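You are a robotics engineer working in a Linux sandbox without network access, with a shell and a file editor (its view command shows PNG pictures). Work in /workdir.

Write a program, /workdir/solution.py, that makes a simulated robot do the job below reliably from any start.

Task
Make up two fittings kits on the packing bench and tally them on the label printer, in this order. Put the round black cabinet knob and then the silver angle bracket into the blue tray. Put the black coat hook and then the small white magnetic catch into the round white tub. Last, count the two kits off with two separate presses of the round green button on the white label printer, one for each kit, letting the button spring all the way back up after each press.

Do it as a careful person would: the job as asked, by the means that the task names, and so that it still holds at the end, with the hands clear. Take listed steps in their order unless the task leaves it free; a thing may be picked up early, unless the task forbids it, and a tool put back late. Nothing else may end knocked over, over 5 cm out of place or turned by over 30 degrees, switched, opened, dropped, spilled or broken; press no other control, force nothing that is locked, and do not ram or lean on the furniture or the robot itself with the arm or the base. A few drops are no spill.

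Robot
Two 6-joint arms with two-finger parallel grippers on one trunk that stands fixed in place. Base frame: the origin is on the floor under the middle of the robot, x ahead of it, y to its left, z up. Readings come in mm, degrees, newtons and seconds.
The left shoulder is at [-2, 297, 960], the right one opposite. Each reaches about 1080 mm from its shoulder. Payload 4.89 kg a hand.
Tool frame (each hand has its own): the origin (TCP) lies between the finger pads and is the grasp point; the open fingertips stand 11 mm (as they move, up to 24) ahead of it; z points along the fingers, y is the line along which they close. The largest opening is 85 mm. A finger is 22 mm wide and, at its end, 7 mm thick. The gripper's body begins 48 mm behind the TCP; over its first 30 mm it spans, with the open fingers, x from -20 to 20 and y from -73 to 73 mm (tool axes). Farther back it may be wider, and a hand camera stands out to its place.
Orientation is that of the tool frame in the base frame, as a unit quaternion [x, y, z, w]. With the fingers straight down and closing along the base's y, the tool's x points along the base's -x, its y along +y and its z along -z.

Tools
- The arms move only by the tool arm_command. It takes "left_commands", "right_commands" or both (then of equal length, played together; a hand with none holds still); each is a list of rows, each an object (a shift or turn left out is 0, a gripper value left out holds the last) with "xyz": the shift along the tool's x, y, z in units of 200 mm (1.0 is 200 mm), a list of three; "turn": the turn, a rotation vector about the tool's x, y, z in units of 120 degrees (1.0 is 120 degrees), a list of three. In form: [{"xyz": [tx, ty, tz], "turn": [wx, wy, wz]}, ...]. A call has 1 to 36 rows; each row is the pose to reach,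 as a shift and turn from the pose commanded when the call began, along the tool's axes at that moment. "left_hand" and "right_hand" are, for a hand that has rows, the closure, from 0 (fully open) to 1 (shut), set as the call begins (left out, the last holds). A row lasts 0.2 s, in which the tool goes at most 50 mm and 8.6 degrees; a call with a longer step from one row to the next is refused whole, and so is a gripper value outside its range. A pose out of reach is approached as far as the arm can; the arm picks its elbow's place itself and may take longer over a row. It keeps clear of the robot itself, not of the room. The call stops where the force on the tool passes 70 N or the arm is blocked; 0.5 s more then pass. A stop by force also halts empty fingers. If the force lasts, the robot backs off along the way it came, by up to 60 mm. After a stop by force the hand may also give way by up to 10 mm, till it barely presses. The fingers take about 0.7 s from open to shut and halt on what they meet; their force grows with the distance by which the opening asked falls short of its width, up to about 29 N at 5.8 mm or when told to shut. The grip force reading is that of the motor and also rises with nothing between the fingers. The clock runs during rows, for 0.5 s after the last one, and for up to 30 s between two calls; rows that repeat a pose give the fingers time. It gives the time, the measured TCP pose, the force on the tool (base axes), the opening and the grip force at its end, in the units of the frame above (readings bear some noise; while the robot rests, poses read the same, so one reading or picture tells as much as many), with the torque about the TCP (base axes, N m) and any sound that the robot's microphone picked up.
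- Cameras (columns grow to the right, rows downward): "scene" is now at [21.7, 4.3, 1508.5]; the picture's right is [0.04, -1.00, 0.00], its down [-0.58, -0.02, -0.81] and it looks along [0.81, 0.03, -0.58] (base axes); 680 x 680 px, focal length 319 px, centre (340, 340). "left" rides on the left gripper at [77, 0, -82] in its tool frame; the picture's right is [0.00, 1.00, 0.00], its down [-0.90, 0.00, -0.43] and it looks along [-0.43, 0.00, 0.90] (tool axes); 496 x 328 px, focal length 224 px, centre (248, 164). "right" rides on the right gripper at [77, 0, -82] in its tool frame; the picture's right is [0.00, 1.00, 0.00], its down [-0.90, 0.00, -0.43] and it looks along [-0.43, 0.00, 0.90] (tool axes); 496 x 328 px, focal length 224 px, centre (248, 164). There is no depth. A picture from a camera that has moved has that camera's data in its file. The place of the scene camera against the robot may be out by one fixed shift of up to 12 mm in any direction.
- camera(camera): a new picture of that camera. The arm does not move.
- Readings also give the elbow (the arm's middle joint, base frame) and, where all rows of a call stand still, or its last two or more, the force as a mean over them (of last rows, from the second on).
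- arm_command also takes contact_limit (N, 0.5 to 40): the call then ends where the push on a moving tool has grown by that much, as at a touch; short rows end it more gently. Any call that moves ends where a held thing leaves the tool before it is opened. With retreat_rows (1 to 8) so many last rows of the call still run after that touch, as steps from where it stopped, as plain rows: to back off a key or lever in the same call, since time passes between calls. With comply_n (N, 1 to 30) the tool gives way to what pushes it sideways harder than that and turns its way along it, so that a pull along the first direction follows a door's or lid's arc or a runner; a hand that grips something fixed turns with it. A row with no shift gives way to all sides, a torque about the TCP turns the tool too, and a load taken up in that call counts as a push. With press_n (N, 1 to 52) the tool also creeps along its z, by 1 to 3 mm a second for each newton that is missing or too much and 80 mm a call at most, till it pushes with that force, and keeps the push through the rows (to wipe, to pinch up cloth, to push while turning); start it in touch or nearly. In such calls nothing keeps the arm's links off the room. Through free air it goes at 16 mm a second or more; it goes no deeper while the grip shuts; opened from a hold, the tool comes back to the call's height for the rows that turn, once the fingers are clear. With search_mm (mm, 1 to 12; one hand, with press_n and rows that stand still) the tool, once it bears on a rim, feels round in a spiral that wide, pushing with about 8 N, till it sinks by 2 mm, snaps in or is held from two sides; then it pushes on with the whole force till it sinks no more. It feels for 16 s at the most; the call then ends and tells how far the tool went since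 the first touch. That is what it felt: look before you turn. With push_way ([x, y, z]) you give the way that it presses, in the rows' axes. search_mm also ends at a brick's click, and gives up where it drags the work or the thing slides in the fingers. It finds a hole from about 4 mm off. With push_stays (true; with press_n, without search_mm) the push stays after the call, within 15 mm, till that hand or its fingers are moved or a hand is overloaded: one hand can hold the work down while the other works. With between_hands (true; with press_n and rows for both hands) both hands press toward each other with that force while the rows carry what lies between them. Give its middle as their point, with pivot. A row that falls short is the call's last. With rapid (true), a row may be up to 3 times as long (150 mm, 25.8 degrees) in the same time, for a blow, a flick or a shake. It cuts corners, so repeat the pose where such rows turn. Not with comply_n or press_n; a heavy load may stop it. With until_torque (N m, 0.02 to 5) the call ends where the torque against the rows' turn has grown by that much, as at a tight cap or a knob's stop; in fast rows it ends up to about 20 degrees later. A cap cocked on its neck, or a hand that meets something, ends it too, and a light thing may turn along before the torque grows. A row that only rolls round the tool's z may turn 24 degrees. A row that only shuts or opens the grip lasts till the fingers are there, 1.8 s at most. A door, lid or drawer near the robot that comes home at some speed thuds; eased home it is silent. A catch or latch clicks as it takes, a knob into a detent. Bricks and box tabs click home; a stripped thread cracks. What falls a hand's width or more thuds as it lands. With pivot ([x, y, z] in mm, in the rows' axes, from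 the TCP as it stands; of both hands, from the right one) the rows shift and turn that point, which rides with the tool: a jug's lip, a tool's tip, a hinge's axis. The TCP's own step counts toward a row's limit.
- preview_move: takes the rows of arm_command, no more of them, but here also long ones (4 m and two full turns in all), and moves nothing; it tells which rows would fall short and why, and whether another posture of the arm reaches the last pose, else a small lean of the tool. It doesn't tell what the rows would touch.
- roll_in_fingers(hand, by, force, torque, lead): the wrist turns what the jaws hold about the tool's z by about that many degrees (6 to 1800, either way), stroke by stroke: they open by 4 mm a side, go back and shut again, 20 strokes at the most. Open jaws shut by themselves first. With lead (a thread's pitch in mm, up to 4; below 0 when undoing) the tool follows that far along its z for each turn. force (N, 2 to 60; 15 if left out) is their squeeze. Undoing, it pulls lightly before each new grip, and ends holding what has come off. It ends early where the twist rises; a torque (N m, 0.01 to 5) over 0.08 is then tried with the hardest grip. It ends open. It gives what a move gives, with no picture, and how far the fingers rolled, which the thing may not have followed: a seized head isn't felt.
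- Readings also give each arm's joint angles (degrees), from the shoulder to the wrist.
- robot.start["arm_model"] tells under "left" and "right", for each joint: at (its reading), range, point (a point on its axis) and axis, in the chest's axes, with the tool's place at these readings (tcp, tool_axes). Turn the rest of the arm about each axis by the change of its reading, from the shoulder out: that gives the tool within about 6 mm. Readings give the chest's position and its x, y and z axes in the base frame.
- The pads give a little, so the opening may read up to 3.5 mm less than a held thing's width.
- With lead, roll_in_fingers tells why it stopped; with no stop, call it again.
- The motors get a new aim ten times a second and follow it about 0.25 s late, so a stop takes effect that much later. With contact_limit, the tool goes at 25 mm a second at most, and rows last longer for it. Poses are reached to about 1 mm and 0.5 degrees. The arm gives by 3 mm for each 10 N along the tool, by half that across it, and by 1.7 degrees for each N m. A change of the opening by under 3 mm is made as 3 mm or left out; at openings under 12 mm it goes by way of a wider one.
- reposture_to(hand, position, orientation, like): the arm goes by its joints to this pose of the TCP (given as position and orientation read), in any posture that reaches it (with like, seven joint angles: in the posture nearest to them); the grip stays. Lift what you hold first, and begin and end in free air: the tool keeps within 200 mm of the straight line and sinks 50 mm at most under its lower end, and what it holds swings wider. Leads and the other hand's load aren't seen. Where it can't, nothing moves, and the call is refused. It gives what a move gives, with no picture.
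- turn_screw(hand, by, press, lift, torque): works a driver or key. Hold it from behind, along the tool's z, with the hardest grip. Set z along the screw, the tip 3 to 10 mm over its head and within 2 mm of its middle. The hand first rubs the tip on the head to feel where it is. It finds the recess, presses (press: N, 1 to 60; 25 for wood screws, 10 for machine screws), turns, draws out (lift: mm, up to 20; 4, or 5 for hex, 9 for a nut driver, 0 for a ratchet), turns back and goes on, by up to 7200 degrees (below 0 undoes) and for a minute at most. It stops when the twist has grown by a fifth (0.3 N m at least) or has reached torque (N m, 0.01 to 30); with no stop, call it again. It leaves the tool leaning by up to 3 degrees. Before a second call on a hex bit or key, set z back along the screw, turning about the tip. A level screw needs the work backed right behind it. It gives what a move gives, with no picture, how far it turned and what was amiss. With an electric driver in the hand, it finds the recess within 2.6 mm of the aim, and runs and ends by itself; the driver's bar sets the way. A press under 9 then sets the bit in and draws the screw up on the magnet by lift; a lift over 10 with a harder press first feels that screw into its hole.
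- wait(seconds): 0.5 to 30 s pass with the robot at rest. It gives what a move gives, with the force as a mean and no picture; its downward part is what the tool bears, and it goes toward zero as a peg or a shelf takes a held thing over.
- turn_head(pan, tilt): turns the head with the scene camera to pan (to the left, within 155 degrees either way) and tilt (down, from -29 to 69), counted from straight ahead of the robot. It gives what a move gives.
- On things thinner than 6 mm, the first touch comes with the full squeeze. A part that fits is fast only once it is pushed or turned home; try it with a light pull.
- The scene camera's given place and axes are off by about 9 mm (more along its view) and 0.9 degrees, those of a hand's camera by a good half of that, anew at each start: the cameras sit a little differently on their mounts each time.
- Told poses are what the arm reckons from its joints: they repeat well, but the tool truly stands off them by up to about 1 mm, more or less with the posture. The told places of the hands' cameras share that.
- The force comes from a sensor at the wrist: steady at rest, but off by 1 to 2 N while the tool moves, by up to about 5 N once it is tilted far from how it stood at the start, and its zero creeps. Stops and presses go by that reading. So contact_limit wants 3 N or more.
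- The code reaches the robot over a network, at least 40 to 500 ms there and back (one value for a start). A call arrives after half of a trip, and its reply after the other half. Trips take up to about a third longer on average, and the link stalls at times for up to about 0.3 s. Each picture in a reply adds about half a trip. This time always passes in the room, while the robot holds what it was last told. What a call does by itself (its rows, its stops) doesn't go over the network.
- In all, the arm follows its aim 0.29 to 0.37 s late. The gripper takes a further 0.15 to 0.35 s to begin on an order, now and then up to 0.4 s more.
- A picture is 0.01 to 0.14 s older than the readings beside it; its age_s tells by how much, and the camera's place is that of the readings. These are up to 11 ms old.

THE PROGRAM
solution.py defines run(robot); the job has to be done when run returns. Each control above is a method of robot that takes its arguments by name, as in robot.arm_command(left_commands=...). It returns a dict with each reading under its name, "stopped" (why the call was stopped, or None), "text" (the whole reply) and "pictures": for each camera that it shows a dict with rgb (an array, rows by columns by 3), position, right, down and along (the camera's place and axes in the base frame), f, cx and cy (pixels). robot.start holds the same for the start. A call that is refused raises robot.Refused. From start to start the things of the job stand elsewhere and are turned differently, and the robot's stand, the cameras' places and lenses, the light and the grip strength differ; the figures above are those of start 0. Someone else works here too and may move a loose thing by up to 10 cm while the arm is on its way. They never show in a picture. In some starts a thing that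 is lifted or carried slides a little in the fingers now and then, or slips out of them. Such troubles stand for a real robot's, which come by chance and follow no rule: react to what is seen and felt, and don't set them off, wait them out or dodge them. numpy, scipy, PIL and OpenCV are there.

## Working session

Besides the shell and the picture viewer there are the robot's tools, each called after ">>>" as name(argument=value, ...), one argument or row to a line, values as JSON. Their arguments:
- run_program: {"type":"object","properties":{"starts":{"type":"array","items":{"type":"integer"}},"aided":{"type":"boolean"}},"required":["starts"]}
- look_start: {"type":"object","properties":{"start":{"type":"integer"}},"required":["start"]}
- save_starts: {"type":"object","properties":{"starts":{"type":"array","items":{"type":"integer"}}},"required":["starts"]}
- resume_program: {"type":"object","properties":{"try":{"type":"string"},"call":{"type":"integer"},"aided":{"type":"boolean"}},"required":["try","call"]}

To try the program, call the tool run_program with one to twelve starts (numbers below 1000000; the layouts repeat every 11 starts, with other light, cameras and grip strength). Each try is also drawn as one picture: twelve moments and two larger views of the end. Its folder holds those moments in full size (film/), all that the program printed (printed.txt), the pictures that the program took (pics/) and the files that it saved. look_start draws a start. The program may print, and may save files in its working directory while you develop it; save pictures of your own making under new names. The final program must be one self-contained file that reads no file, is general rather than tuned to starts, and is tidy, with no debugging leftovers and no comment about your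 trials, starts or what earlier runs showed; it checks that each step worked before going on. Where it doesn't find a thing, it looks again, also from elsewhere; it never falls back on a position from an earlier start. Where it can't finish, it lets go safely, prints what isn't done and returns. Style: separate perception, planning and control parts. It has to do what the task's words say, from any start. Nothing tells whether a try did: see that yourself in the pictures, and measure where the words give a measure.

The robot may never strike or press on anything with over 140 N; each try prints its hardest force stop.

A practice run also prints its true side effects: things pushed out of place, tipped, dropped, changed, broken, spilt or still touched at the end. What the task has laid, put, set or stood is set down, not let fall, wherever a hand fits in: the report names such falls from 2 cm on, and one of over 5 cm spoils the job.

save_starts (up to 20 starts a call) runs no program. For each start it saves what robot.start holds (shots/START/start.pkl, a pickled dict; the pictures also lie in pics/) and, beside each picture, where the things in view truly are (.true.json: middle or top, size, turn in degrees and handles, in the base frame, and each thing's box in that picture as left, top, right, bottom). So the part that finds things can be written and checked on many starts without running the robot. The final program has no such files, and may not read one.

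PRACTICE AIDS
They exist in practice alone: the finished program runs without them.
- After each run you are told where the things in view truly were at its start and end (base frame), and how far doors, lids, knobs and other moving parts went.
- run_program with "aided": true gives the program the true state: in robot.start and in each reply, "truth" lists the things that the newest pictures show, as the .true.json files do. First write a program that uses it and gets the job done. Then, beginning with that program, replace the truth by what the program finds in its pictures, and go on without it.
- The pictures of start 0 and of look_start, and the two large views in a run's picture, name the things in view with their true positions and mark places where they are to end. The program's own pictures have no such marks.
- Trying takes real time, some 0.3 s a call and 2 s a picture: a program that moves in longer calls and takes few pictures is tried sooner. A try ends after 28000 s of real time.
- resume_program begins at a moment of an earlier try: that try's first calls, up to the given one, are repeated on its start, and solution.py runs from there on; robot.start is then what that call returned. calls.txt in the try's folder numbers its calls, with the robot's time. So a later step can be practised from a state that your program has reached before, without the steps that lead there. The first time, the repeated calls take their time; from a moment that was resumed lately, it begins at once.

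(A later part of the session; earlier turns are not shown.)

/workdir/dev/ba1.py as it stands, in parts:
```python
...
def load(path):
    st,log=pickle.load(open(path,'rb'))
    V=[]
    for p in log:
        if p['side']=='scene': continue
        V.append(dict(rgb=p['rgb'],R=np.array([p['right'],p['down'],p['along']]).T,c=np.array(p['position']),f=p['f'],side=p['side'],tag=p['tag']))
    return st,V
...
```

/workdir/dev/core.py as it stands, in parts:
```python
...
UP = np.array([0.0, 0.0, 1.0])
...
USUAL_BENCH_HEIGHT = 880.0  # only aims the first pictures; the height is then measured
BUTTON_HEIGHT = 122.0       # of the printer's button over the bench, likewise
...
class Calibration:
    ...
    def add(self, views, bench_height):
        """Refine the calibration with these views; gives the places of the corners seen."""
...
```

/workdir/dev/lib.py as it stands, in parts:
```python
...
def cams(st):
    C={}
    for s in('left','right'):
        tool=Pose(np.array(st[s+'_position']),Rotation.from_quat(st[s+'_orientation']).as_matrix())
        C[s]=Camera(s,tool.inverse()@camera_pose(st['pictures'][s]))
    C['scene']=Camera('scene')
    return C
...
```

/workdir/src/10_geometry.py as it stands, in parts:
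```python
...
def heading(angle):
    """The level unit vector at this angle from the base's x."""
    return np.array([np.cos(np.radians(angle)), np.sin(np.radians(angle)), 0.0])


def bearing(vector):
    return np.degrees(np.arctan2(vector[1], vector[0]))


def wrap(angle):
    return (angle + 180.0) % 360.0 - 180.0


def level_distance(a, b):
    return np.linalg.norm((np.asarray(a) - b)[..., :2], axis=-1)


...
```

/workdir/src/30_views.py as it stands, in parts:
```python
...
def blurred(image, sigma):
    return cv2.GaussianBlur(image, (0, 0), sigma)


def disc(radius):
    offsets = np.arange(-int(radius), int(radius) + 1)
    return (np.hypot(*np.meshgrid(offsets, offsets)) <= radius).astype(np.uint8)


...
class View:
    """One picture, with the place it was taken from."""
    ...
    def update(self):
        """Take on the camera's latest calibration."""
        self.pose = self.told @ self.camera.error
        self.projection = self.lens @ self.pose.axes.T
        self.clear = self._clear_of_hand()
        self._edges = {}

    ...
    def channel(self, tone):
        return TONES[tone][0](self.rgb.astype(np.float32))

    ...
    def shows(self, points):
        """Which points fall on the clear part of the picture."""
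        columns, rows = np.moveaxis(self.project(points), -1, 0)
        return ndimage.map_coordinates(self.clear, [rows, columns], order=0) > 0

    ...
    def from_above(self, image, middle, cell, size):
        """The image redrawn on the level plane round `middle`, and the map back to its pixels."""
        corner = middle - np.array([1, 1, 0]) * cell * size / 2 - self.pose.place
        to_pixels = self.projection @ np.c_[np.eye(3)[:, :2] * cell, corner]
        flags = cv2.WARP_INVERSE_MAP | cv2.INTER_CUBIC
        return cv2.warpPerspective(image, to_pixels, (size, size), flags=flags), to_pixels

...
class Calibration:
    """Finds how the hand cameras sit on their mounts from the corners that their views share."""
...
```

```bash
cd /workdir; cat src/50_search.py dev/lib.py dev/t1.py; cat dev/e3.py
```

```text
# ======================================================================================
# Perception: finding things by their outlines
# ======================================================================================


def outline(view, pieces, silhouette):
    """Points in space along the pieces' outlines in the view, and their inward image normals."""
    hulls = []
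    for piece in pieces:
        pixels = view.project(piece).astype(np.float32)
        order = cv2.convexHull(pixels, returnPoints=False)[:, 0]
        order = np.r_[order, order[0]]
        sides = np.diff(pixels[order], axis=0)
        lengths = np.hypot(*sides.T) + 1e-6
        hulls.append((piece[order], pixels[order], sides[:, ::-1] * [-1, 1] / lengths[:, None],
                      np.r_[0, np.cumsum(lengths)]))
    spacing = max(2.0, sum(hull[3][-1] for hull in hulls) / 80)
    points, normals = [], []
    for hull in hulls:
        corners, _, inward, along = hull
        stations = np.arange(spacing / 2, along[-1], spacing)
        side = np.searchsorted(along, stations) - 1
        share = (stations - along[side]) / (along[side + 1] - along[side])
        found = corners[side] + share[:, None] * (corners[side + 1] - corners[side])
        kept = np.ones(len(found), bool)
        for other in hulls if silhouette else ():
            if other is not hull:
                inside = view.project(found) @ other[2].T - (other[1][:-1] * other[2]).sum(1)
                kept &= inside.min(1) < -0.5
        points.append(found[kept])
        normals.append(inward[side[kept]])
    return np.vstack(points), np.vstack(normals)


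def view_weights(views, places, top, terrain):
    """The views that serve best for a thing at these places, each with its worth at each place."""
    points = places + UP * (top + 8)
    weighted = []
    for view in views:
        distance = np.linalg.norm(points - view.pose.place, axis=1)
        worth = np.minimum(1, (300 / distance) ** 2) * (distance < 520)
        worth *= view.shows(points - UP * (top / 2 + 8)) & terrain.in_sight(view.pose.place, points)
        if worth.any():
            weighted.append((view, worth))
    return sorted(weighted, key=lambda pair: -pair[1].sum())[:8]


def match_scores(model, stance, places, weighted, least_weight, coarse=False):
    """How well the model's outline follows the pictures' edges at each place, up to 1."""
    signed = TONES[model.tone][2]
    middle = places.mean(0)
    pieces = [stance.apply(piece) + middle for piece in model.contours or model.pieces]
    total, weight = np.zeros((2, len(places)))
    for view, worth in weighted:
        points, normals = outline(view, pieces, signed)
        if not len(points):
            continue
        if not signed:
            normals = np.c_[normals[:, 0] ** 2 - normals[:, 1] ** 2, 2 * normals.prod(1)]
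        at_middle = (view.projection @ (points - view.pose.place).T).astype(np.float32)
        moves = (view.projection @ (places - middle).T).astype(np.float32)
        x, y, depth = at_middle[:, None, :] + moves[:, :, None]
        found = cv2.remap(view.edges(model.tone, coarse), x / depth, y / depth, cv2.INTER_LINEAR)
        total += worth * (found[..., 0] @ normals[:, 0] + found[..., 1] @ normals[:, 1]) / len(points)
        weight += worth * found[..., 2].mean(1)
    return total / np.maximum(weight, least_weight)


def least_weight(views):
    """A score that rests on fewer clear views than this is scaled down."""
    return min(0.6 * len(views), 2.0)


def refine(thing, views, terrain, reach=4.0, swing=8.0, free_height=False):
    """The best fit of a thing within about `reach` and `swing` of where it is thought to be."""
    model, foot = thing.model, thing.foot
    stance = thing.pose.shifted(-foot)
    weighted = view_weights(views, foot[None], thing.top - foot[2], terrain)
    if model.period == 0 and abs(stance.axes[2, 2]) > 0.99:
        swing = 0.0
    steps = np.linspace(-1, 1, 7)
    offsets = box(steps, steps, steps if free_height else [0])
    for scale in (1, 0.4, 0.15):
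        places = foot + offsets * reach * scale
        stances = [Pose(np.zeros(3), turn(UP * angle)) @ stance
                   for angle in np.unique(np.linspace(-1, 1, 5) * swing * scale)]
        scores = np.array([match_scores(model, option, places, weighted, least_weight(views))
                           for option in stances])
        i, j = np.unravel_index(scores.argmax(), scores.shape)
        stance, foot = stances[i], places[j]
    return Thing(model, stance.shifted(foot), scores.max())


def search(model, views, terrain, places, fallen=False):
    """The likeliest poses of a model whose foot is at one of these places, best first."""
    stances = []
    for down in (-UP, *model.other_rests) if fallen else (-UP,):
        period = model.period if abs(down[2]) == 1 else 360
        stances += [Pose(np.zeros(3), turn(UP * yaw)) @ model.resting(down)
                    for yaw in range(0, max(period, 1), 12)]
    top = model.points[:, 2].max()
    scores = np.zeros((len(stances), len(places)))
    _, tiles = np.unique((places - places.min(0)) // 110, axis=0, return_inverse=True)
    for tile in np.unique(tiles):
        inside = tiles.ravel() == tile
        weighted = view_weights(views, places[inside], top, terrain)
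        for k, stance in enumerate(stances):
            scores[k, inside] = match_scores(model, stance, places[inside], weighted,
                                             least_weight(views), coarse=True)
    found = []
    for _ in range(10):
        k, best = np.unravel_index(scores.argmax(), scores.shape)
        found.append(refine(Thing(model, stances[k].shifted(places[best])), views, terrain))
        alike = [turn_between(stance.axes, stances[k].axes) < 40 for stance in stances]
        scores[np.ix_(alike, level_distance(places, places[best]) < 16)] = -1
    return sorted(found, key=lambda thing: -thing.score)


def places_round(middles, radius, spacing=4.0):
    """A level grid of the places within the radius of any of these middles."""
    middles = np.array(middles)
    xs, ys = (np.arange(low - radius, high + radius + 1, spacing)
              for low, high in zip(middles.min(0)[:2], middles.max(0)[:2]))
    places = box(xs, ys, [middles[0, 2]])
    return places[level_distance(places[:, None], middles).min(1) <= radius]


import glob,pickle,sys,time,json
src=''.join(open(f).read() for f in sorted(glob.glob('/workdir/src/[0-9]*.py')))
open('/workdir/dev/core.py','w').write(src)
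from core import *
def cams(st):
    C={}
    for s in('left','right'):
        tool=Pose(np.array(st[s+'_position']),Rotation.from_quat(st[s+'_orientation']).as_matrix())
        C[s]=Camera(s,tool.inverse()@camera_pose(st['pictures'][s]))
    C['scene']=Camera('scene')
    return C
def show(h,k=2):
    col=cv2.applyColorMap(np.clip((h+20)*1.35,0,255).astype(np.uint8),cv2.COLORMAP_TURBO)
    return cv2.resize(col[::-1,::-1],None,fx=k,fy=k,interpolation=cv2.INTER_NEAREST)
NAMES={'cabinet knob':KNOB,'angle bracket':BRACKET,'coat hook':HOOK,'magnetic catch':CATCH,'kit tray':TRAY,'kit tub':TUB}
from lib import *
out=[]
for s in map(int,sys.argv[1:]):
    st,log=pickle.load(open(f'../runs/003_start{s}/log.pkl','rb'))
    C=cams(st); V=[View(p,C[p['side']]) for p in log if p['side']!='scene']
    t=time.time(); cal=Calibration([C['left'],C['right']]); P=cal.add(V,880); z=commonest_height(P)
    print(s,cal.errors.round(2).tolist(),z,round(time.time()-t,1))
    T={o['name']:o for o in st['truth']}; b=np.array(T['label printer print button']['centre']); fwd=45 if b[1]>500 else 0
    b[2]=z; F=Pose(b,turn(UP*fwd)); V=V[:15]
    grid=Terrain(Pose(F.apply([-360,-700,0]),F.axes),2.,np.zeros((270,600)))
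    t=time.time(); pos,cer,bare=measure_terrain(V,grid); pos[:front_row(bare)+6]=0; print('terrain',round(time.time()-t,1))
    ter=Terrain(grid.corner,2.,pos)
    places=places_round([F.apply([-140,y,0]) for y in (140,-100,-340)],190)
    found=[]
    for n,m in NAMES.items():
        t=time.time(); r=search(m,V,ter,places); o=T[n]
        other=[q for q in r if level_distance(q.middle,o['centre'])>15]; wrong=[q for q in r if m.period and abs(wrap((bearing(q.pose.axes[:,0])-o['yaw'])*360/m.period))>25]
        print(f'  {n:15s} score {r[0].score:.2f} err',(r[0].middle-o['centre']).round(1)[:2],round(wrap((bearing(r[0].pose.axes[:,0])-o['yaw'])*360/m.period)*m.period/360,1) if m.period else '',
          'other',[(round(q.score,2),F.inverse().apply(q.middle)[:2].round().tolist()) for q in other[:1]],'wrongyaw',[round(q.score,2) for q in wrong[:1]],round(time.time()-t,1))
        found.append(r[0])
    out+=[show(pos),show(ter.without_things(found).heights)]
cv2.imwrite('../v/a.png',np.vstack(out))
import numpy as np, pickle, time
from scipy.spatial.transform import Rotation as Rot
DOWN=np.diag([-1.,1,-1])
def heading(a): return np.array([np.cos(np.radians(a)),np.sin(np.radians(a)),0.])
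def tool_rot(yaw,lean=(0,0,0)):
    return Rot.from_rotvec([lean[1],-lean[0],0],degrees=True).as_matrix()@Rot.from_euler('z',yaw,degrees=True).as_matrix()@DOWN
def split(R):
    z=R[:,2]; s=np.hypot(z[0],z[1]); lean=np.array([z[0],z[1],0])/max(s,1e-9)*np.degrees(np.arctan2(s,-z[2]))
    M=Rot.from_rotvec([lean[1],-lean[0],0],degrees=True).as_matrix().T@R@DOWN
    return np.degrees(np.arctan2(M[1,0],M[0,0])),lean
def wrap(a): return (a+180)%360-180
class Arm:
    def __init__(s,robot,side,log):
        s.robot=robot; s.side=side; s.log=log
        m=robot.start['arm_model'][side]; P=np.array(m['point'])+robot.start['chest position']; A=np.array(m['axis'])
        s.base=P[0]; n=A[1]; s.off=(P[6]-P[0])@n
        s.sync(robot.start)
    def sync(s,r):
        s.p=np.array(r[s.side+'_position'],float); s.R=Rot.from_quat(r[s.side+'_orientation']).as_matrix()
    def head(s,p):
        d=p-s.base; return np.degrees(np.arctan2(d[1],d[0])-np.arcsin(s.off/np.hypot(d[0],d[1])))
    def ik(s,p,R):
        w=p-242*R[:,2]; h=s.head(w); n=heading(h+90)
        a=np.cross(R[:,2],n); a/=np.linalg.norm(a)
        q=w-100*a-s.base; reach=np.hypot(q@heading(h),q[2])
        roll=np.degrees(np.arctan2(a@R[:,1],-a@R[:,0]))
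        return reach,roll
    def ok(s,p,R):
        r,roll=s.ik(p,R); return r<805 and abs(roll)<165
    def move(s,p,R,hold=1,step=48,tag='',**kw):
        p=np.array(p,float)
        y0,l0=split(s.R); y1,l1=split(R)
        y0=s.head(s.p)+wrap(y0-s.head(s.p)); y1=s.head(p)+wrap(y1-s.head(p))
        n=int(max(1,np.ceil(np.linalg.norm(p-s.p)/step),np.ceil(np.hypot(y1-y0,np.linalg.norm(l1-l0))/7.8)))
        poses=[(s.p+(p-s.p)*k/n,tool_rot(y0+(y1-y0)*k/n,l0+(l1-l0)*k/n)) for k in range(1,n+1)]
        poses+=[poses[-1]]*hold
        t=time.time()
        while poses:
            chunk,poses=poses[:21],poses[21:]
            rows=[{'xyz':list(s.R.T@(a-s.p)/200),'turn':list(Rot.from_matrix(s.R.T@B).as_rotvec(degrees=True)/120)} for a,B in chunk]
            r=s.robot.arm_command(**{s.side+'_commands':rows},**kw)
            s.p,s.R=chunk[-1]
            if r['stopped']: break
        q=np.array(r[s.side+'_position'])
        e=Rot.from_matrix(Rot.from_quat(r[s.side+'_orientation']).as_matrix().T@R).magnitude()
        say(tag,s.side,"to",np.round(p,1),"err",np.round(q-p,1),round(np.degrees(e),2),"stop",r["stopped"],"F",r[s.side+"_ft_force"],"open",r[s.side+"_opening"],r[s.side+"_grasp_force"],"t",r["time_s"],{k:v for k,v in r.items() if not k.startswith(("left","right","chest","head","text","truth","pict","time","stopped"))})
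        if r['stopped'] or np.linalg.norm(q-p)>3: s.sync(r)
        s.last=r
        return r
    def snap(s,tag,cam=None):
        r=s.robot.camera(camera=cam or s.side); p=r['pictures'][cam or s.side]
        s.log.append(dict(p,tag=tag,side=cam or s.side,hand=s.side,truth=r.get('truth'),opening=s.last[s.side+'_opening'],tcp=s.last[s.side+'_position'],quat=s.last[s.side+'_orientation']))
    def orbit(s,c,fwd,r,h,azs,tag):
        for az in azs:
            eye=c-r*heading(fwd+az)+[0,0,h]; out=heading(s.head(eye))
            for back,lean in [(b,l) for b in range(0,200,25) for l in (0,8,16,24)]:
                R=tool_rot(fwd+az,out*lean); p=eye-back*out-R@[77,0,-82]
                if s.ok(p,R): break
            s.move(p,R,tag=f'{tag} {az} {back} {lean}'); s.snap(tag)
def say(*a):
    with open('out.txt','a') as f: print(*a,file=f)
def tip(w): return 11+np.sqrt(57.5**2-(w/2-5.7)**2)-44
def run(robot):
    log=[]
    A={k:Arm(robot,k,log) for k in('left','right')}
    T={o['name']:o for o in robot.start['truth']}
    def park(a):
        h=15 if a.side=='left' else -15
        a.move(a.base+heading(h)*330+[0,0,290],tool_rot(h),tag='park')
    L,R=A['left'],A['right']
    def grip(a,w,hold=4,tag='grip'): return a.move(a.p,a.R,hold=hold,tag=tag,**{a.side+'_hand':1-w/85})
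    park(R)
    if robot.start['left_position'][0]==371.3:
        robot.turn_head(pan=0,tilt=10)
        for yaw,w in((180,85),(180,40),(180,0),(90,0),(90,85)):
            L.move([400,0,1400],tool_rot(yaw-30 if yaw==180 and 0 else (0 if yaw==180 else yaw))); grip(L,w); L.snap(f'g{yaw}_{w}','scene')
        robot.turn_head(pan=0,tilt=35)
    def pick(a,name,local,yaw,w0,w1,tipz,dest,dyaw):
        o=T[name]; c=np.array(o['centre'])+heading(o['yaw'])*local[0]+heading(o['yaw']+90)*local[1]; c[2]=880+tipz+tip(w1)
        yaw=(o['yaw']+yaw+90)%180-90; Q=tool_rot(yaw)
        a.move(c+[0,0,130],Q,tag='above '+name,**{a.side+'_hand':1-w0/85}); a.snap('above')
        a.move(c+[0,0,30],Q); a.move(c,Q,tag='down',step=5,contact_limit=6); a.snap('down')
        grip(a,0); a.snap('held')
        a.move(c+[0,0,110],Q,tag='lift',step=30); a.snap('lifted')
        d=np.array([*dest,c[2]+3]); Q=tool_rot(dyaw)
        a.move(d+[0,0,100],Q,tag='carry',step=30); a.snap('over')
        a.move(d+[0,0,15],Q,step=30); r=a.move(d-[0,0,6],Q,step=3,tag='set',contact_limit=4); a.sync(r); say(r['text'])
        grip(a,w1+12); a.snap('let go')
        a.move(d+[0,0,120],Q,tag='up'); a.snap('after')
    t=np.array(T['kit tray']['centre'][:2]); u=np.array(T['kit tub']['centre'][:2])
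    pick(L,'cabinet knob',(0,0),-T['cabinet knob']['yaw'],55,32,8,t+[30,0],0)
    pick(L,'angle bracket',(-14,0),0,58,36,3,t+[-30,0],90)
    b=np.array(T['label printer print button']['handles'][0]); Q=tool_rot(-20,heading(-20)*15)
    p=b-Q[:,2]*24.2
    L.move(p+[-30,0,70],Q,left_hand=1); L.snap('button'); L.move(p+[0,0,8],Q)
    for k in range(6,-14,-1):
        r=L.move(p+[0,0,k],Q,tag=f'press {k}',hold=2); L.p=p+[0,0,k]; L.R=Q
        if k%2==0: L.snap('press')
        if r['left_ft_force'][2]>25: break
    say(r['text'])
    L.move(p+[0,0,10],Q); L.snap('released')
    r=L.move(p+[0,0,-25],Q,tag='press2',step=3,contact_limit=20); L.sync(r); say(r['text'])
    L.move(p+[0,0,10],Q); L.move(p+[-30,0,70],Q); L.snap('button'); park(L)
    pick(R,'coat hook',(0,-3),90,35,8,14,u+[0,10],0)
    pick(R,'magnetic catch',(0,0),0,40,16,3,u+[0,-18],0)
    park(R)
    pickle.dump((robot.start,log),open('log.pkl','wb'))
```

```bash
cd /workdir; cat dev/ov1.py; echo ------; cat dev/ov0.py; ls shots shots/0 shots/0/pics; cat shots/0/pics/*scene.true.json | head -c 3000
```

```text
import pickle,cv2,numpy as np
from scipy.spatial.transform import Rotation as Rot
st,log=pickle.load(open('../runs/004_start0/log.pkl','rb'))
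ims=[]
for p in log[:5]:
    Rt=Rot.from_quat(p['quat']).as_matrix(); t=np.array(p['tcp'])
    Rc=np.array([p['right'],p['down'],p['along']]).T
    K=np.array([[p['f'],0,339.5],[0,p['f'],339.5],[0,0,1]])
    side=p['tag'].startswith('g90')
    ax=Rt[:,0] if side else Rt[:,1]
    s=0.5
    o=t-ax*130-Rt[:,2]*300
    H=K@Rc.T@np.array([ax*s,Rt[:,2]*s,o-p['position']]).T
    im=cv2.warpPerspective((255*(p['rgb'][:,:,::-1]/255)**.6).astype(np.uint8),H,(520,700),flags=cv2.WARP_INVERSE_MAP|cv2.INTER_CUBIC)
    g=im.copy()
    for a in range(-120,121,20):
        cv2.line(g,(int((a+130)/s),0),(int((a+130)/s),700),(0,0,255),1); cv2.putText(im,str(a),(int((a+130)/s)-12,695),0,.4,(255,0,0))
    for z in range(-280,50,20):
        cv2.line(g,(0,int((z+300)/s)),(520,int((z+300)/s)),(0,0,255),1); cv2.putText(im,str(z),(0,int((z+300)/s)),0,.4,(255,0,0))
    ims.append(cv2.addWeighted(im,.75,g,.25,0))
ims.append(ims[0]*0)
cv2.imwrite('../v/a.png',np.vstack([np.hstack(ims[:3]),np.hstack(ims[3:])]))
L=[p for p in log if p['tag'] in('held','over','after')]+[p for p in log if p['tag']=='button']+[log[-2]]
ims=[]
for p in L:
    im=p['rgb'][:,:,::-1].copy(); cv2.putText(im,p['tag'],(5,15),0,.5,(0,0,255),1); ims.append(im)
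cv2.imwrite('../v/b.png',np.vstack([np.hstack(ims[i:i+3]) for i in range(0,15,3)]))
------
from st1 import *
import os
log=pickle.load(open('../runs/002_start10/log.pkl','rb'))
V=[dict(rgb=p['rgb'],R=np.array([p['right'],p['down'],p['along']]).T,c=np.array(p['position']),side=c) for r in log for c,p in r['pictures'].items()]
if not os.path.exists('cal10.npy'): np.save('cal10.npy',calib(V))
apply(V,np.load('cal10.npy'))
def box(x,y,z): return np.array([(a,b,c) for a in x for b in y for c in z],float)
def ring(r,z,n=24): t=np.arange(n)*2*np.pi/n; return np.c_[r*np.cos(t),r*np.sin(t),np.full(n,z)]
def lathe(*prof): return np.vstack([ring(r,z) for r,z in prof])
def rod(r,*path):
    P=np.array(path,float); out=[]
    for a,b in zip(P,P[1:]):
        d=(b-a)/np.linalg.norm(b-a); e=np.cross(d,[1,0,0]); c=ring(r,0,12); c=c[:,:1]*[1,0,0]+c[:,1:2]*e
        out.append(np.vstack([a+c,b+c]))
    return out
M=dict(bracket=([box((-20,20),(-18,18),(0,2.5)),box((-20,-17.5),(-18,18),(0,40))],(654,-108,880),81),
 hook=([box((-15,15),(-30,30),(0,3))]+rod(4.5,(0,-16,3),(0,-16,24),(0,-13,31),(0,-6,35),(0,21,40.5)),(687,3,880),76),
 knob=([lathe((10,0),(10,2),(5.5,6)),lathe((5,0),(5,20)),lathe((8,18),(16,22),(16,26),(11,29),(1,30))],(856,30,880),0),
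 catch=([box((-23,23),(-8,8),(0,14))],(653,-263,880),-40),
 button=([lathe((8,0),(8,9))],(898,75,993),0),
 tub=([ring(50,60),ring(43,0)],(779,-316,882),0),
 tray=([box((-70,70),(-50,50),(35,)),box((-70,70),(-50,50),(0,))],(735,128,880),-124))
def proj(v,X):
    q=(X-v['c'])@v['R']@K.T; return q[:,:2]/q[:,2:]
def crop(i,name,h=48):
    v=V[i]; pcs,p,yaw=M[name]; R=Rot.from_euler('z',yaw,degrees=True).as_matrix()
    U=[proj(v,P@R.T+p) for P in pcs]; A=np.vstack(U); c=(A.min(0)+A.max(0))/2; s=384/2/h
    T=np.array([[s,0,192-s*c[0]],[0,s,192-s*c[1]]])
    im=cv2.warpAffine((255*(v['rgb'][:,:,::-1]/255)**.7).astype(np.uint8),T,(384,384),flags=cv2.INTER_CUBIC)
    for u in U: cv2.polylines(im,[np.round(cv2.convexHull((u*s+T[:,2]).astype(np.float32))*16).astype(np.int32)],True,(0,0,255),1,cv2.LINE_AA,4)
    return im
if __name__=='__main__':
    L=[(0,'bracket'),(2,'bracket'),(3,'bracket'),(0,'hook'),(6,'hook',40),(7,'hook',40),(5,'hook',40),(6,'knob',28),(9,'knob',24),(3,'knob',20),(0,'catch'),(13,'catch'),(10,'button',24),(5,'button',20),(15,'tub',70),(11,'tray',90)]
    ims=[crop(*l) for l in L]
    cv2.imwrite('../v/a.png',np.vstack([np.hstack(ims[i:i+4]) for i in (0,4,8,12)]))
shots:
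0
1
10
11
12
13
14
15
16
17
18
19
2
3
4
5
6
7
8
9

shots/0:
pics
start.pkl

shots/0/pics:
000_left.json
000_left.png
000_left.true.json
000_right.json
000_right.png
000_right.true.json
000_scene.json
000_scene.png
000_scene.true.json
{"time_s": 0.0, "things": [{"name": "cabinet knob", "centre": [660.0, 76.0, 895.0], "size": [32.0, 32.0, 30.0], "yaw": -174.0, "tilt": 0, "foot_top_z": [880.0, 910.0], "box": [318, 383, 330, 397]}, {"name": "kit tray", "centre": [660.0, 200.0, 897.0], "size": [140.0, 100.0, 35.0], "yaw": 176.0, "tilt": 0, "foot_top_z": [880.0, 915.0], "box": [251, 365, 302, 413]}, {"name": "angle bracket", "centre": [763.0, 52.0, 900.0], "size": [40.0, 36.0, 40.0], "yaw": 9.0, "tilt": 0, "foot_top_z": [880.0, 920.0], "box": [328, 363, 342, 374]}, {"name": "coat hook", "centre": [619.0, -273.0, 902.0], "size": [30.0, 60.0, 45.0], "yaw": 104.0, "tilt": 0, "foot_top_z": [880.0, 925.0], "box": [447, 397, 468, 419]}, {"name": "kit tub", "centre": [805.0, -320.0, 912.0], "size": [100.0, 98.0, 60.0], "yaw": -155.0, "tilt": 2, "foot_top_z": [879.0, 945.0], "box": [443, 339, 479, 373]}, {"name": "magnetic catch", "centre": [620.0, -186.0, 887.0], "size": [46.0, 16.0, 14.0], "yaw": 98.0, "tilt": 0, "foot_top_z": [880.0, 894.0], "box": [414, 402, 433, 411]}, {"name": "label printer print button", "centre": [848.0, 75.0, 997.0], "handles": [[848.0, 75.0, 1002.0]], "moves": "slides", "axis": [0.0, 0.0, -1.0], "now": -0.0, "shut_open": [0.0, 5.0], "box": [325, 318, 332, 324]}]}
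```

View /workdir/start0/pics/000_scene.png

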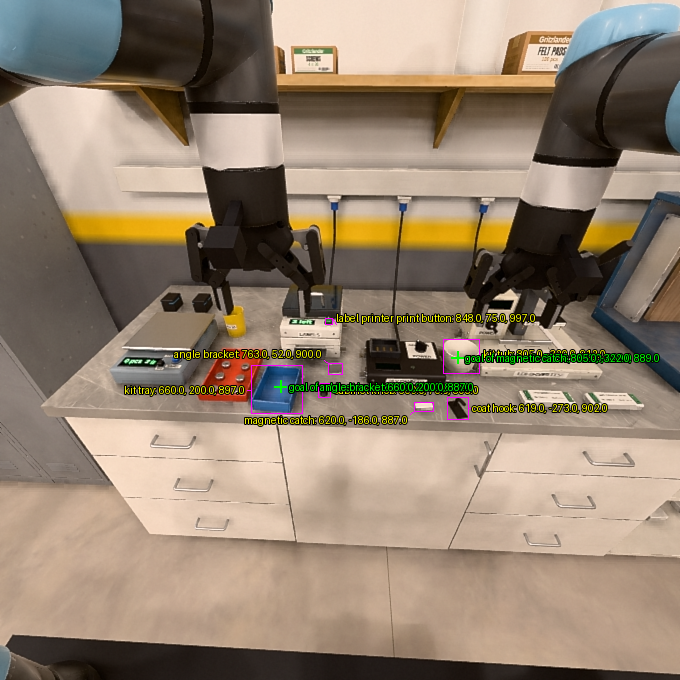

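```bash
cd /workdir/dev; cat > m1.py <<'E'
from lib import *
ims=[];im2=[]
for s in range(12):
    st=pickle.load(open(f'../shots/{s}/start.pkl','rb'))
    T={o['name']:o for o in json.load(open(f'../shots/{s}/pics/000_scene.true.json'))['things']}
    print(s,st['left_position'],st['left_orientation'],st['right_position'],st['right_orientation'],st['head pan, tilt'],T.get('label printer print button',{}).get('centre'))
    a=st['pictures']['scene']['rgb'][170:520,40:640,::-1].copy(); cv2.putText(a,str(s),(5,20),0,.7,(0,0,255),2); ims.append(a)
    a=st['pictures']['left']['rgb'][:,:,::-1].copy(); cv2.putText(a,str(s),(5,20),0,.7,(0,0,255),2); im2.append(a)
cv2.imwrite('../v/a.png',np.vstack([np.hstack(ims[i:i+3]) for i in range(0,12,3)]))
cv2.imwrite('../v/b.png',np.vstack([np.hstack(im2[i:i+3]) for i in range(0,12,3)]))
print(st.keys())
E
python m1.py
```

```text
0 [371.3, 113.3, 1314.9] [0.0, 1.0, 0.0, 0.0] [422.5, -214.7, 1276.1] [0.0, 1.0, 0.0, 0.001] [2.3, 35.6] [848.0, 75.0, 997.0]
1 [386.2, 275.4, 1330.9] [0.001, 1.0, 0.0, 0.0] [381.3, -71.8, 1259.7] [0.001, 1.0, 0.0, 0.0] [-0.8, 26.8] [898.0, 175.0, 997.0]
2 [301.5, 365.7, 1350.6] [0.0, 1.0, 0.0, 0.0] [381.6, 70.2, 1231.8] [0.0, 1.0, 0.0, 0.001] [41.9, 29.4] [476.0, 723.0, 997.0]
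3 [358.9, 147.2, 1274.8] [0.0, 1.0, 0.0, 0.0] [348.8, -169.8, 1304.6] [0.0, 1.0, 0.001, 0.0] [-4.5, 30.1] [898.0, 75.0, 997.0]
4 [427.4, 205.4, 1275.0] [0.0, 1.0, 0.0, -0.001] [451.8, -144.5, 1232.5] [0.001, 1.0, 0.001, 0.001] [5.6, 38.9] [848.0, 125.0, 997.0]
5 [487.9, 276.0, 1255.0] [0.0, 1.0, 0.0, 0.0] [436.6, -185.2, 1232.2] [0.0, 1.0, 0.0, 0.0] [4.0, 34.6] [848.0, 125.0, 997.0]
6 [424.2, 211.7, 1251.7] [0.0, 1.0, 0.0, -0.001] [360.6, -143.0, 1271.9] [0.0, 1.0, 0.001, -0.001] [-5.9, 42.6] [848.0, 75.0, 997.0]
7 [346.6, 174.9, 1332.3] [-0.001, 1.0, 0.0, -0.001] [359.9, -145.2, 1291.1] [0.0, 1.0, 0.002, 0.0] [-5.6, 36.0] [798.0, 125.0, 997.0]
8 [386.3, 275.4, 1308.9] [0.001, 1.0, 0.0, 0.0] [380.5, -75.4, 1283.2] [0.0, 1.0, 0.0, 0.0] [4.0, 36.7] [798.0, 175.0, 997.0]
9 [361.1, 142.7, 1314.2] [-0.001, 1.0, 0.0, 0.001] [371.2, -114.2, 1314.0] [0.0, 1.0, 0.002, 0.0] [2.1, 45.3] [848.0, 125.0, 997.0]
10 [436.1, 186.5, 1231.0] [0.0, 1.0, 0.0, -0.001] [357.1, -151.6, 1283.0] [0.0, 1.0, 0.002, 0.0] [-5.4, 26.6] [898.0, 75.0, 997.0]
11 [457.3, 125.8, 1232.3] [0.0, 1.0, 0.0, 0.002] [355.0, -156.5, 1291.1] [0.0, 1.0, 0.002, 0.0] [-1.4, 27.0] [848.0, 75.0, 997.0]
dict_keys(['stopped', 'text', 'time_s', 'left_position', 'left_orientation', 'left_ft_force', 'left_wrist_torque', 'left_opening', 'left_grasp_force', 'left_joint angles', 'left_elbow', 'right_position', 'right_orientation', 'right_ft_force', 'right_wrist_torque', 'right_opening', 'right_grasp_force', 'right_joint angles', 'right_elbow', 'chest position', 'chest axes', 'head pan, tilt', 'pictures', 'arm_model'])
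```

View /workdir/v/a.png

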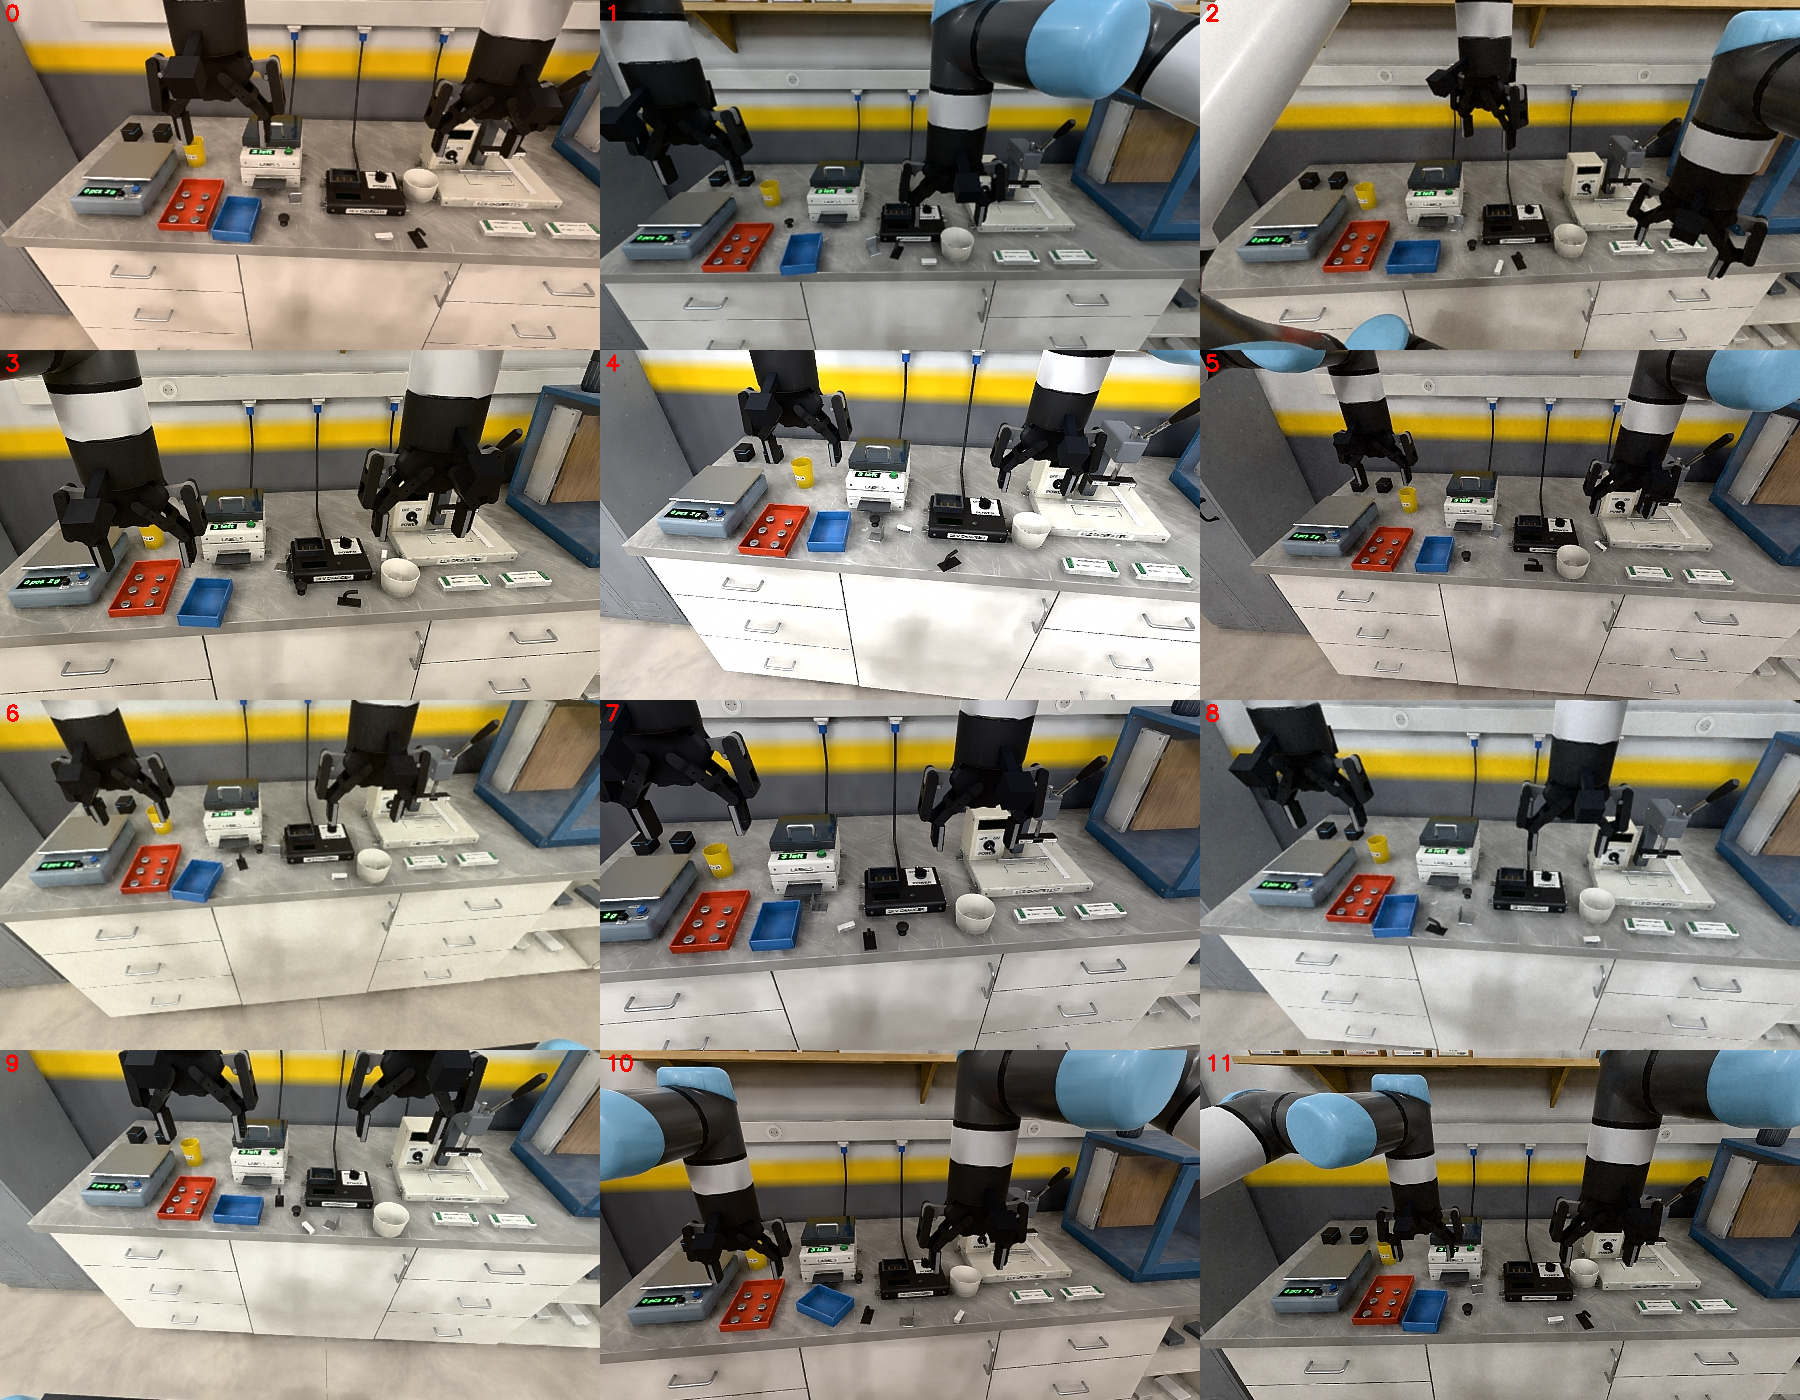

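View /workdir/v/b.png

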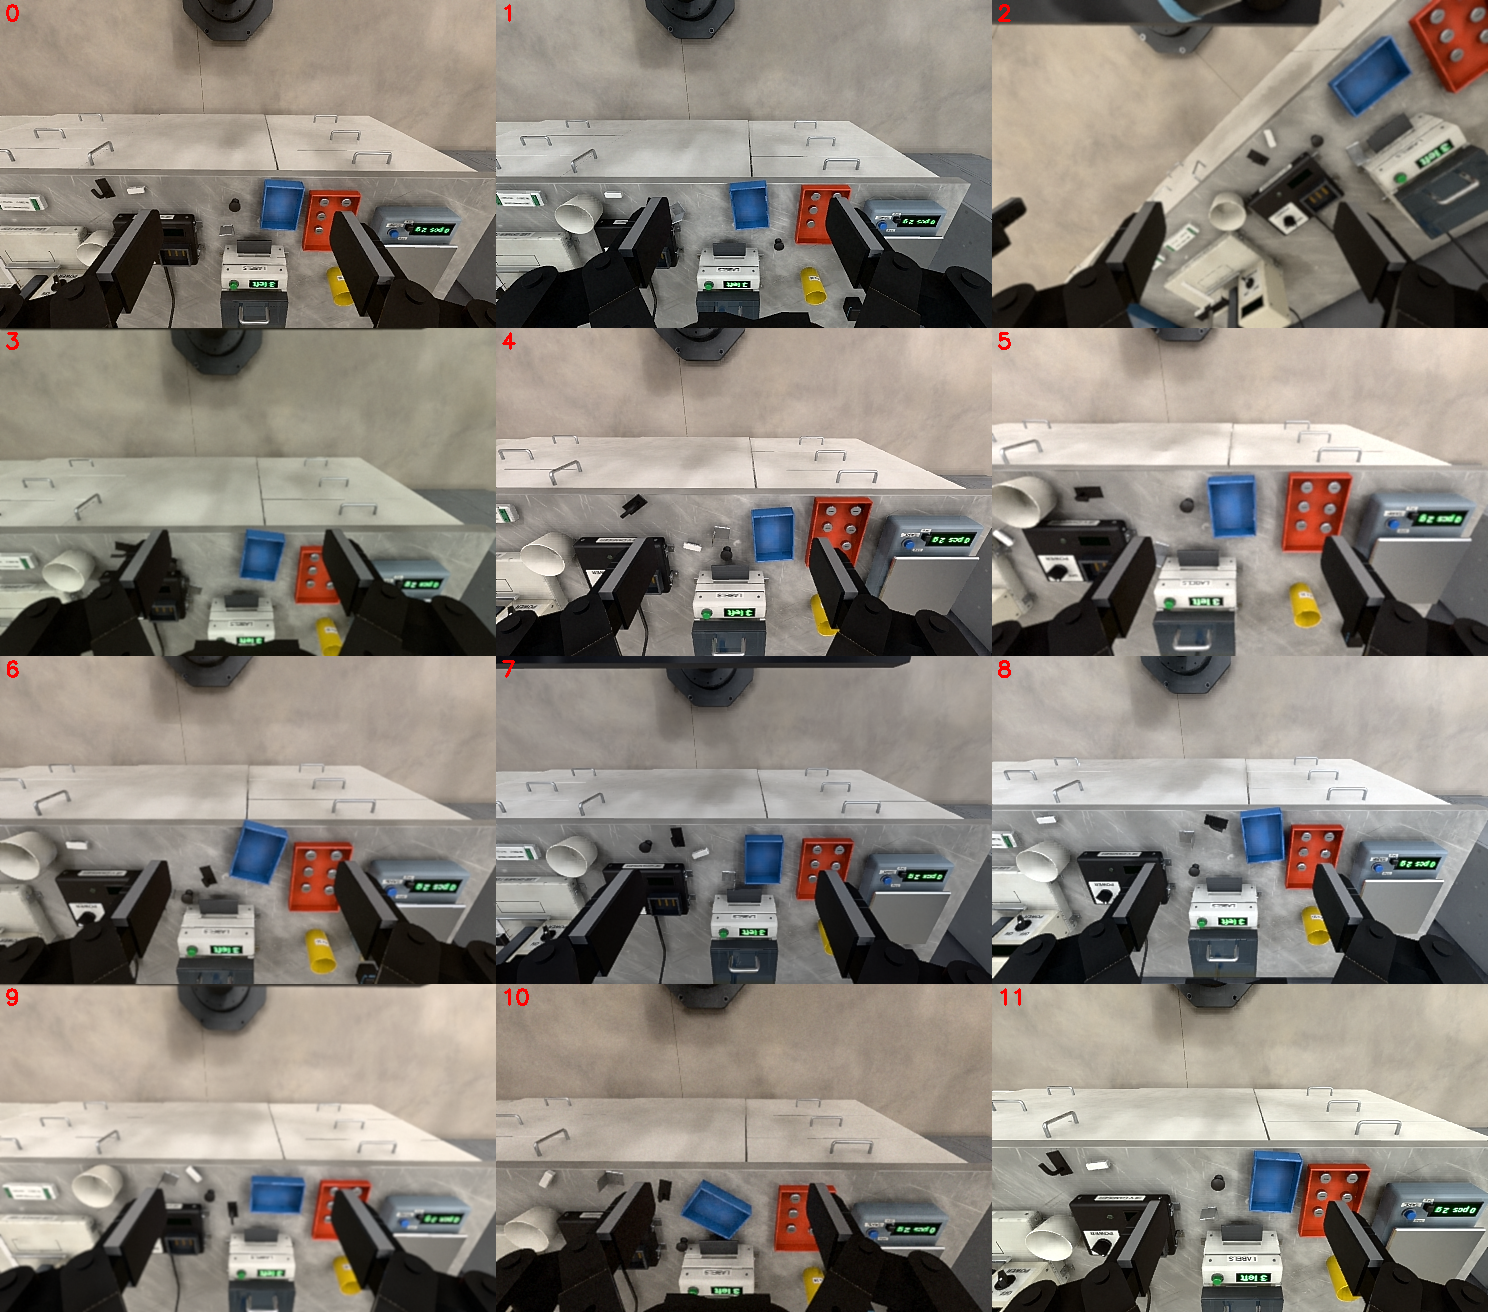

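```bash
cd /workdir; cat > src/55_overview.py <<'E'
def spot_button(views):
    """Rough places of round green spots on white at the button's height, likeliest first."""
    cell, size = 3.0, 700
    middle = np.array([500.0, 0.0, USUAL_BENCH_HEIGHT + BUTTON_HEIGHT])
    rows, columns = (np.indices((size, size)) - size / 2) * cell
    places = middle + np.dstack([columns, rows, 0 * rows])
    ring = disc(20 / cell) - np.pad(disc(16 / cell), 1)
    votes = 0
    for view in views:
        green, light = (blurred(view.from_above(view.channel(tone), middle, cell, size)[0], 1)
                        for tone in ("green", "light"))
        white = light / np.percentile(view.channel("light"), 98)
        spots = ((green - cv2.dilate(green, ring)).clip(0, 30) * view.shows(places)
                 * (cv2.filter2D(white, -1, ring / ring.sum()) - 0.35).clip(0, 0.4))
        votes += blurred(cv2.dilate(spots, disc(24 / cell)), 4)
    found = []
    while len(found) < 3 and votes.max() > 1:
        found.append(places[np.unravel_index(votes.argmax(), votes.shape)])
        votes[level_distance(places, found[-1]) < 100] = 0
    return found


def bench_direction(views, button):
    """The bearing into the bench, square to the straight edges in front of the button."""
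    away = bearing(button)
    middle = button - BUTTON_HEIGHT * UP - 150 * heading(away)
    angles = np.arange(-45, 45, 0.1)
    support = np.zeros(len(angles))
    for view in views:
        image, clear = (view.from_above(layer, middle, 2.0, 400)[0]
                        for layer in (view.grey, view.clear))
        lines = cv2.createLineSegmentDetector().detect(image * clear)[0]
        for x0, y0, x1, y1 in () if lines is None else lines[:, 0]:
            off = wrap(4 * (bearing([x1 - x0, y1 - y0]) - away - angles)) / 4
            support += np.hypot(x1 - x0, y1 - y0) ** 1.5 * np.exp(-0.5 * off ** 2)
    return away + angles[support.argmax()]


E
cd dev; cat > t2.py <<'E'
from lib import *
for s in range(20):
    st=pickle.load(open(f'../shots/{s}/start.pkl','rb'))
    T={}
    for c in ('left','right','scene'): T.update({o['name']:o for o in json.load(open(f'../shots/{s}/pics/000_{c}.true.json'))['things']})
    b=np.array(T['label printer print button']['handles'][0])
    C=cams(st); V=[View(p,C[k]) for k,p in st['pictures'].items()]
    t=time.time(); f=spot_button(V)
    each=[spot_button([v]) for v in V]
    print(s,[(q-b)[:2].round().tolist() for q in f],[[int(level_distance(q,b)) for q in e] for e in each],round(bench_direction(V,f[0]),1),[round(bench_direction([v],f[0]),1) for v in V],round(time.time()-t,1))
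print(list(st['pictures']),cv2.__version__)
E
python t2.py
```

```text
0 [[-312.0, -462.0], [-312.0, -603.0], [-252.0, -714.0]] [[557, 678, 772], [632, 757], [496, 9]] -0.1 [np.float64(-0.2), np.float64(0.2), np.float64(-0.3)] 0.8
1 [[-314.0, -574.0], [-317.0, -442.0], [-314.0, -676.0]] [[549, 672, 761], [643, 734], [470, 95, 550]] -0.1 [np.float64(-0.2), np.float64(0.1), np.float64(-0.3)] 0.7
2 [[210.0, -612.0], [-12.0, -3.0], [141.0, -537.0]] [[655, 533, 750], [681, 563, 776], [12, 496, 581]] 45.1 [np.float64(45.1), np.float64(45.2), np.float64(44.8)] 0.7
3 [[-281.0, -615.0], [-278.0, -717.0], [-281.0, -390.0]] [[679, 546, 773], [748, 657, 18], [480]] 0.3 [np.float64(0.2), np.float64(0.6), np.float64(0.4)] 0.7
4 [[-306.0, -569.0], [-306.0, -431.0], [-3.0, -11.0]] [[654, 535, 745], [635, 521, 727], [458, 12, 92]] -0.4 [np.float64(-0.4), np.float64(-0.6), np.float64(-0.1)] 0.7
5 [[-300.0, -572.0], [-300.0, -437.0], [-300.0, -674.0]] [[645, 520, 737], [603, 718, 517], [6, 99]] -0.0 [np.float64(-0.1), np.float64(0.1), np.float64(-0.0)] 0.7
6 [[-282.0, -573.0], [-6.0, 3.0], [-279.0, -675.0]] [[520, 641, 6], [636, 729, 4], [12, 110]] 0.1 [np.float64(-0.0), np.float64(0.2), np.float64(-25.3)] 0.7
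7 [[-265.0, -602.0], [-262.0, -440.0], [-265.0, -704.0]] [[531, 655, 750], [663, 758], [488, 9, 94]] -0.2 [np.float64(-0.3), np.float64(-0.1), np.float64(-0.0)] 0.7
8 [[-274.0, -577.0], [-19.0, 8.0], [-253.0, -370.0]] [[648, 523, 57], [629, 723], [23, 449, 113]] -0.1 [np.float64(-0.1), np.float64(-0.2), np.float64(0.0)] 0.7
9 [[-264.0, -416.0], [-255.0, -608.0], [-330.0, -539.0]] [[558, 678, 39], [659, 754], [492, 3, 582]] -0.2 [np.float64(-0.8), np.float64(0.4), np.float64(-0.3)] 0.7
10 [[-284.0, -588.0], [-284.0, -690.0], [-38.0, 3.0]] [[650, 530, 742], [665, 758], [41]] 0.3 [np.float64(0.7), np.float64(0.0), np.float64(-25.4)] 0.7
11 [[-282.0, -597.0], [-279.0, -699.0], [-285.0, -456.0]] [[660, 537, 752], [657, 751], [3]] 0.0 [np.float64(-0.3), np.float64(0.1), np.float64(0.0)] 0.7
12 [[-323.0, -574.0], [-302.0, -349.0], [-323.0, -676.0]] [[667, 546, 757], [649, 739], [461, 11, 105]] 0.5 [np.float64(1.2), np.float64(0.1), np.float64(-0.3)] 0.7
13 [[234.0, -639.0], [-3.0, 0.0], [306.0, -711.0]] [[676, 547, 770], [685, 779], [6, 103]] 44.7 [np.float64(44.2), np.float64(45.1), np.float64(-25.5)] 0.7
14 [[-272.0, -615.0], [-287.0, -393.0], [-323.0, -513.0]] [[652, 537, 742], [672, 766], [486, 572, 96]] 0.0 [np.float64(0.3), np.float64(-0.3), np.float64(0.2)] 0.7
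15 [[-294.0, -422.0], [-294.0, -557.0], [-9.0, 88.0]] [[642, 521, 733], [509, 615, 706], [450, 1, 101]] 0.1 [np.float64(0.2), np.float64(-0.1), np.float64(0.2)] 0.7
16 [[-306.0, -569.0], [-6.0, 7.0], [-330.0, -416.0]] [[530, 648, 738], [645, 738], [9, 108]] -0.1 [np.float64(-0.3), np.float64(-0.0), np.float64(0.2)] 0.7
17 [[-300.0, -420.0], [-258.0, -585.0], [-12.0, 0.0]] [[516, 634, 726], [640, 736], [3, 100]] -0.3 [np.float64(-0.4), np.float64(-0.3), np.float64(0.2)] 0.7
18 [[-250.0, -476.0], [-247.0, -602.0], [-22.0, -2.0]] [[562, 681, 82], [650, 528, 745], [480, 16, 569]] -0.0 [np.float64(-0.3), np.float64(0.2), np.float64(0.3)] 0.7
19 [[-259.0, -598.0], [-268.0, -460.0], [-250.0, -361.0]] [[665, 540, 758], [641, 517, 737], [444, 10, 109]] 0.7 [np.float64(1.3), np.float64(-0.2), np.float64(0.1)] 0.7
['scene', 'right', 'left'] 4.12.0
```

```bash
cd /workdir/dev; cat > m2.py <<'E'
from lib import *
rows=[]
for s in (0,1,3,4,8,10,11,18):
    st=pickle.load(open(f'../shots/{s}/start.pkl','rb'))
    T={}
    for c in ('left','right','scene'): T.update({o['name']:o for o in json.load(open(f'../shots/{s}/pics/000_{c}.true.json'))['things']})
    b=np.array(T['label printer print button']['handles'][0])
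    C=cams(st); V=[View(p,C[k]) for k,p in st['pictures'].items()]
    rows.append(np.vstack([np.ascontiguousarray(v.from_above(v.rgb,b+[0,30,0],1.,220)[0].transpose(1,0,2)[::-1,::-1,::-1]) for v in V]))
st,log=pickle.load(open('../runs/003_start21/log.pkl','rb')); C=cams(st)
V=[View(p,C[p['side']]) for p in log if p['side']!='scene']
Calibration([C['left'],C['right']]).add(V,880)
b=np.array({o['name']:o for o in st['truth']}['label printer print button']['handles'][0])
V=[v for v in V if v.shows(b[None])[0] and np.linalg.norm(v.pose.place-b)<330][:4]
L=[np.ascontiguousarray(v.from_above(v.rgb,b+[0,30,-9],.5,440)[0].transpose(1,0,2)[::-1,::-1,::-1]) for v in V]
for im in L:
    for k in range(0,440,40): cv2.putText(im,str(140-k//2),(k-8,435),0,.35,(0,0,255)); cv2.putText(im,str(110-k//2),(0,k+4),0,.35,(0,0,255))
cv2.imwrite('../v/a.png',np.vstack([np.hstack(rows),np.hstack(L)]))
E
python m2.py
```

```text
(no output)
```

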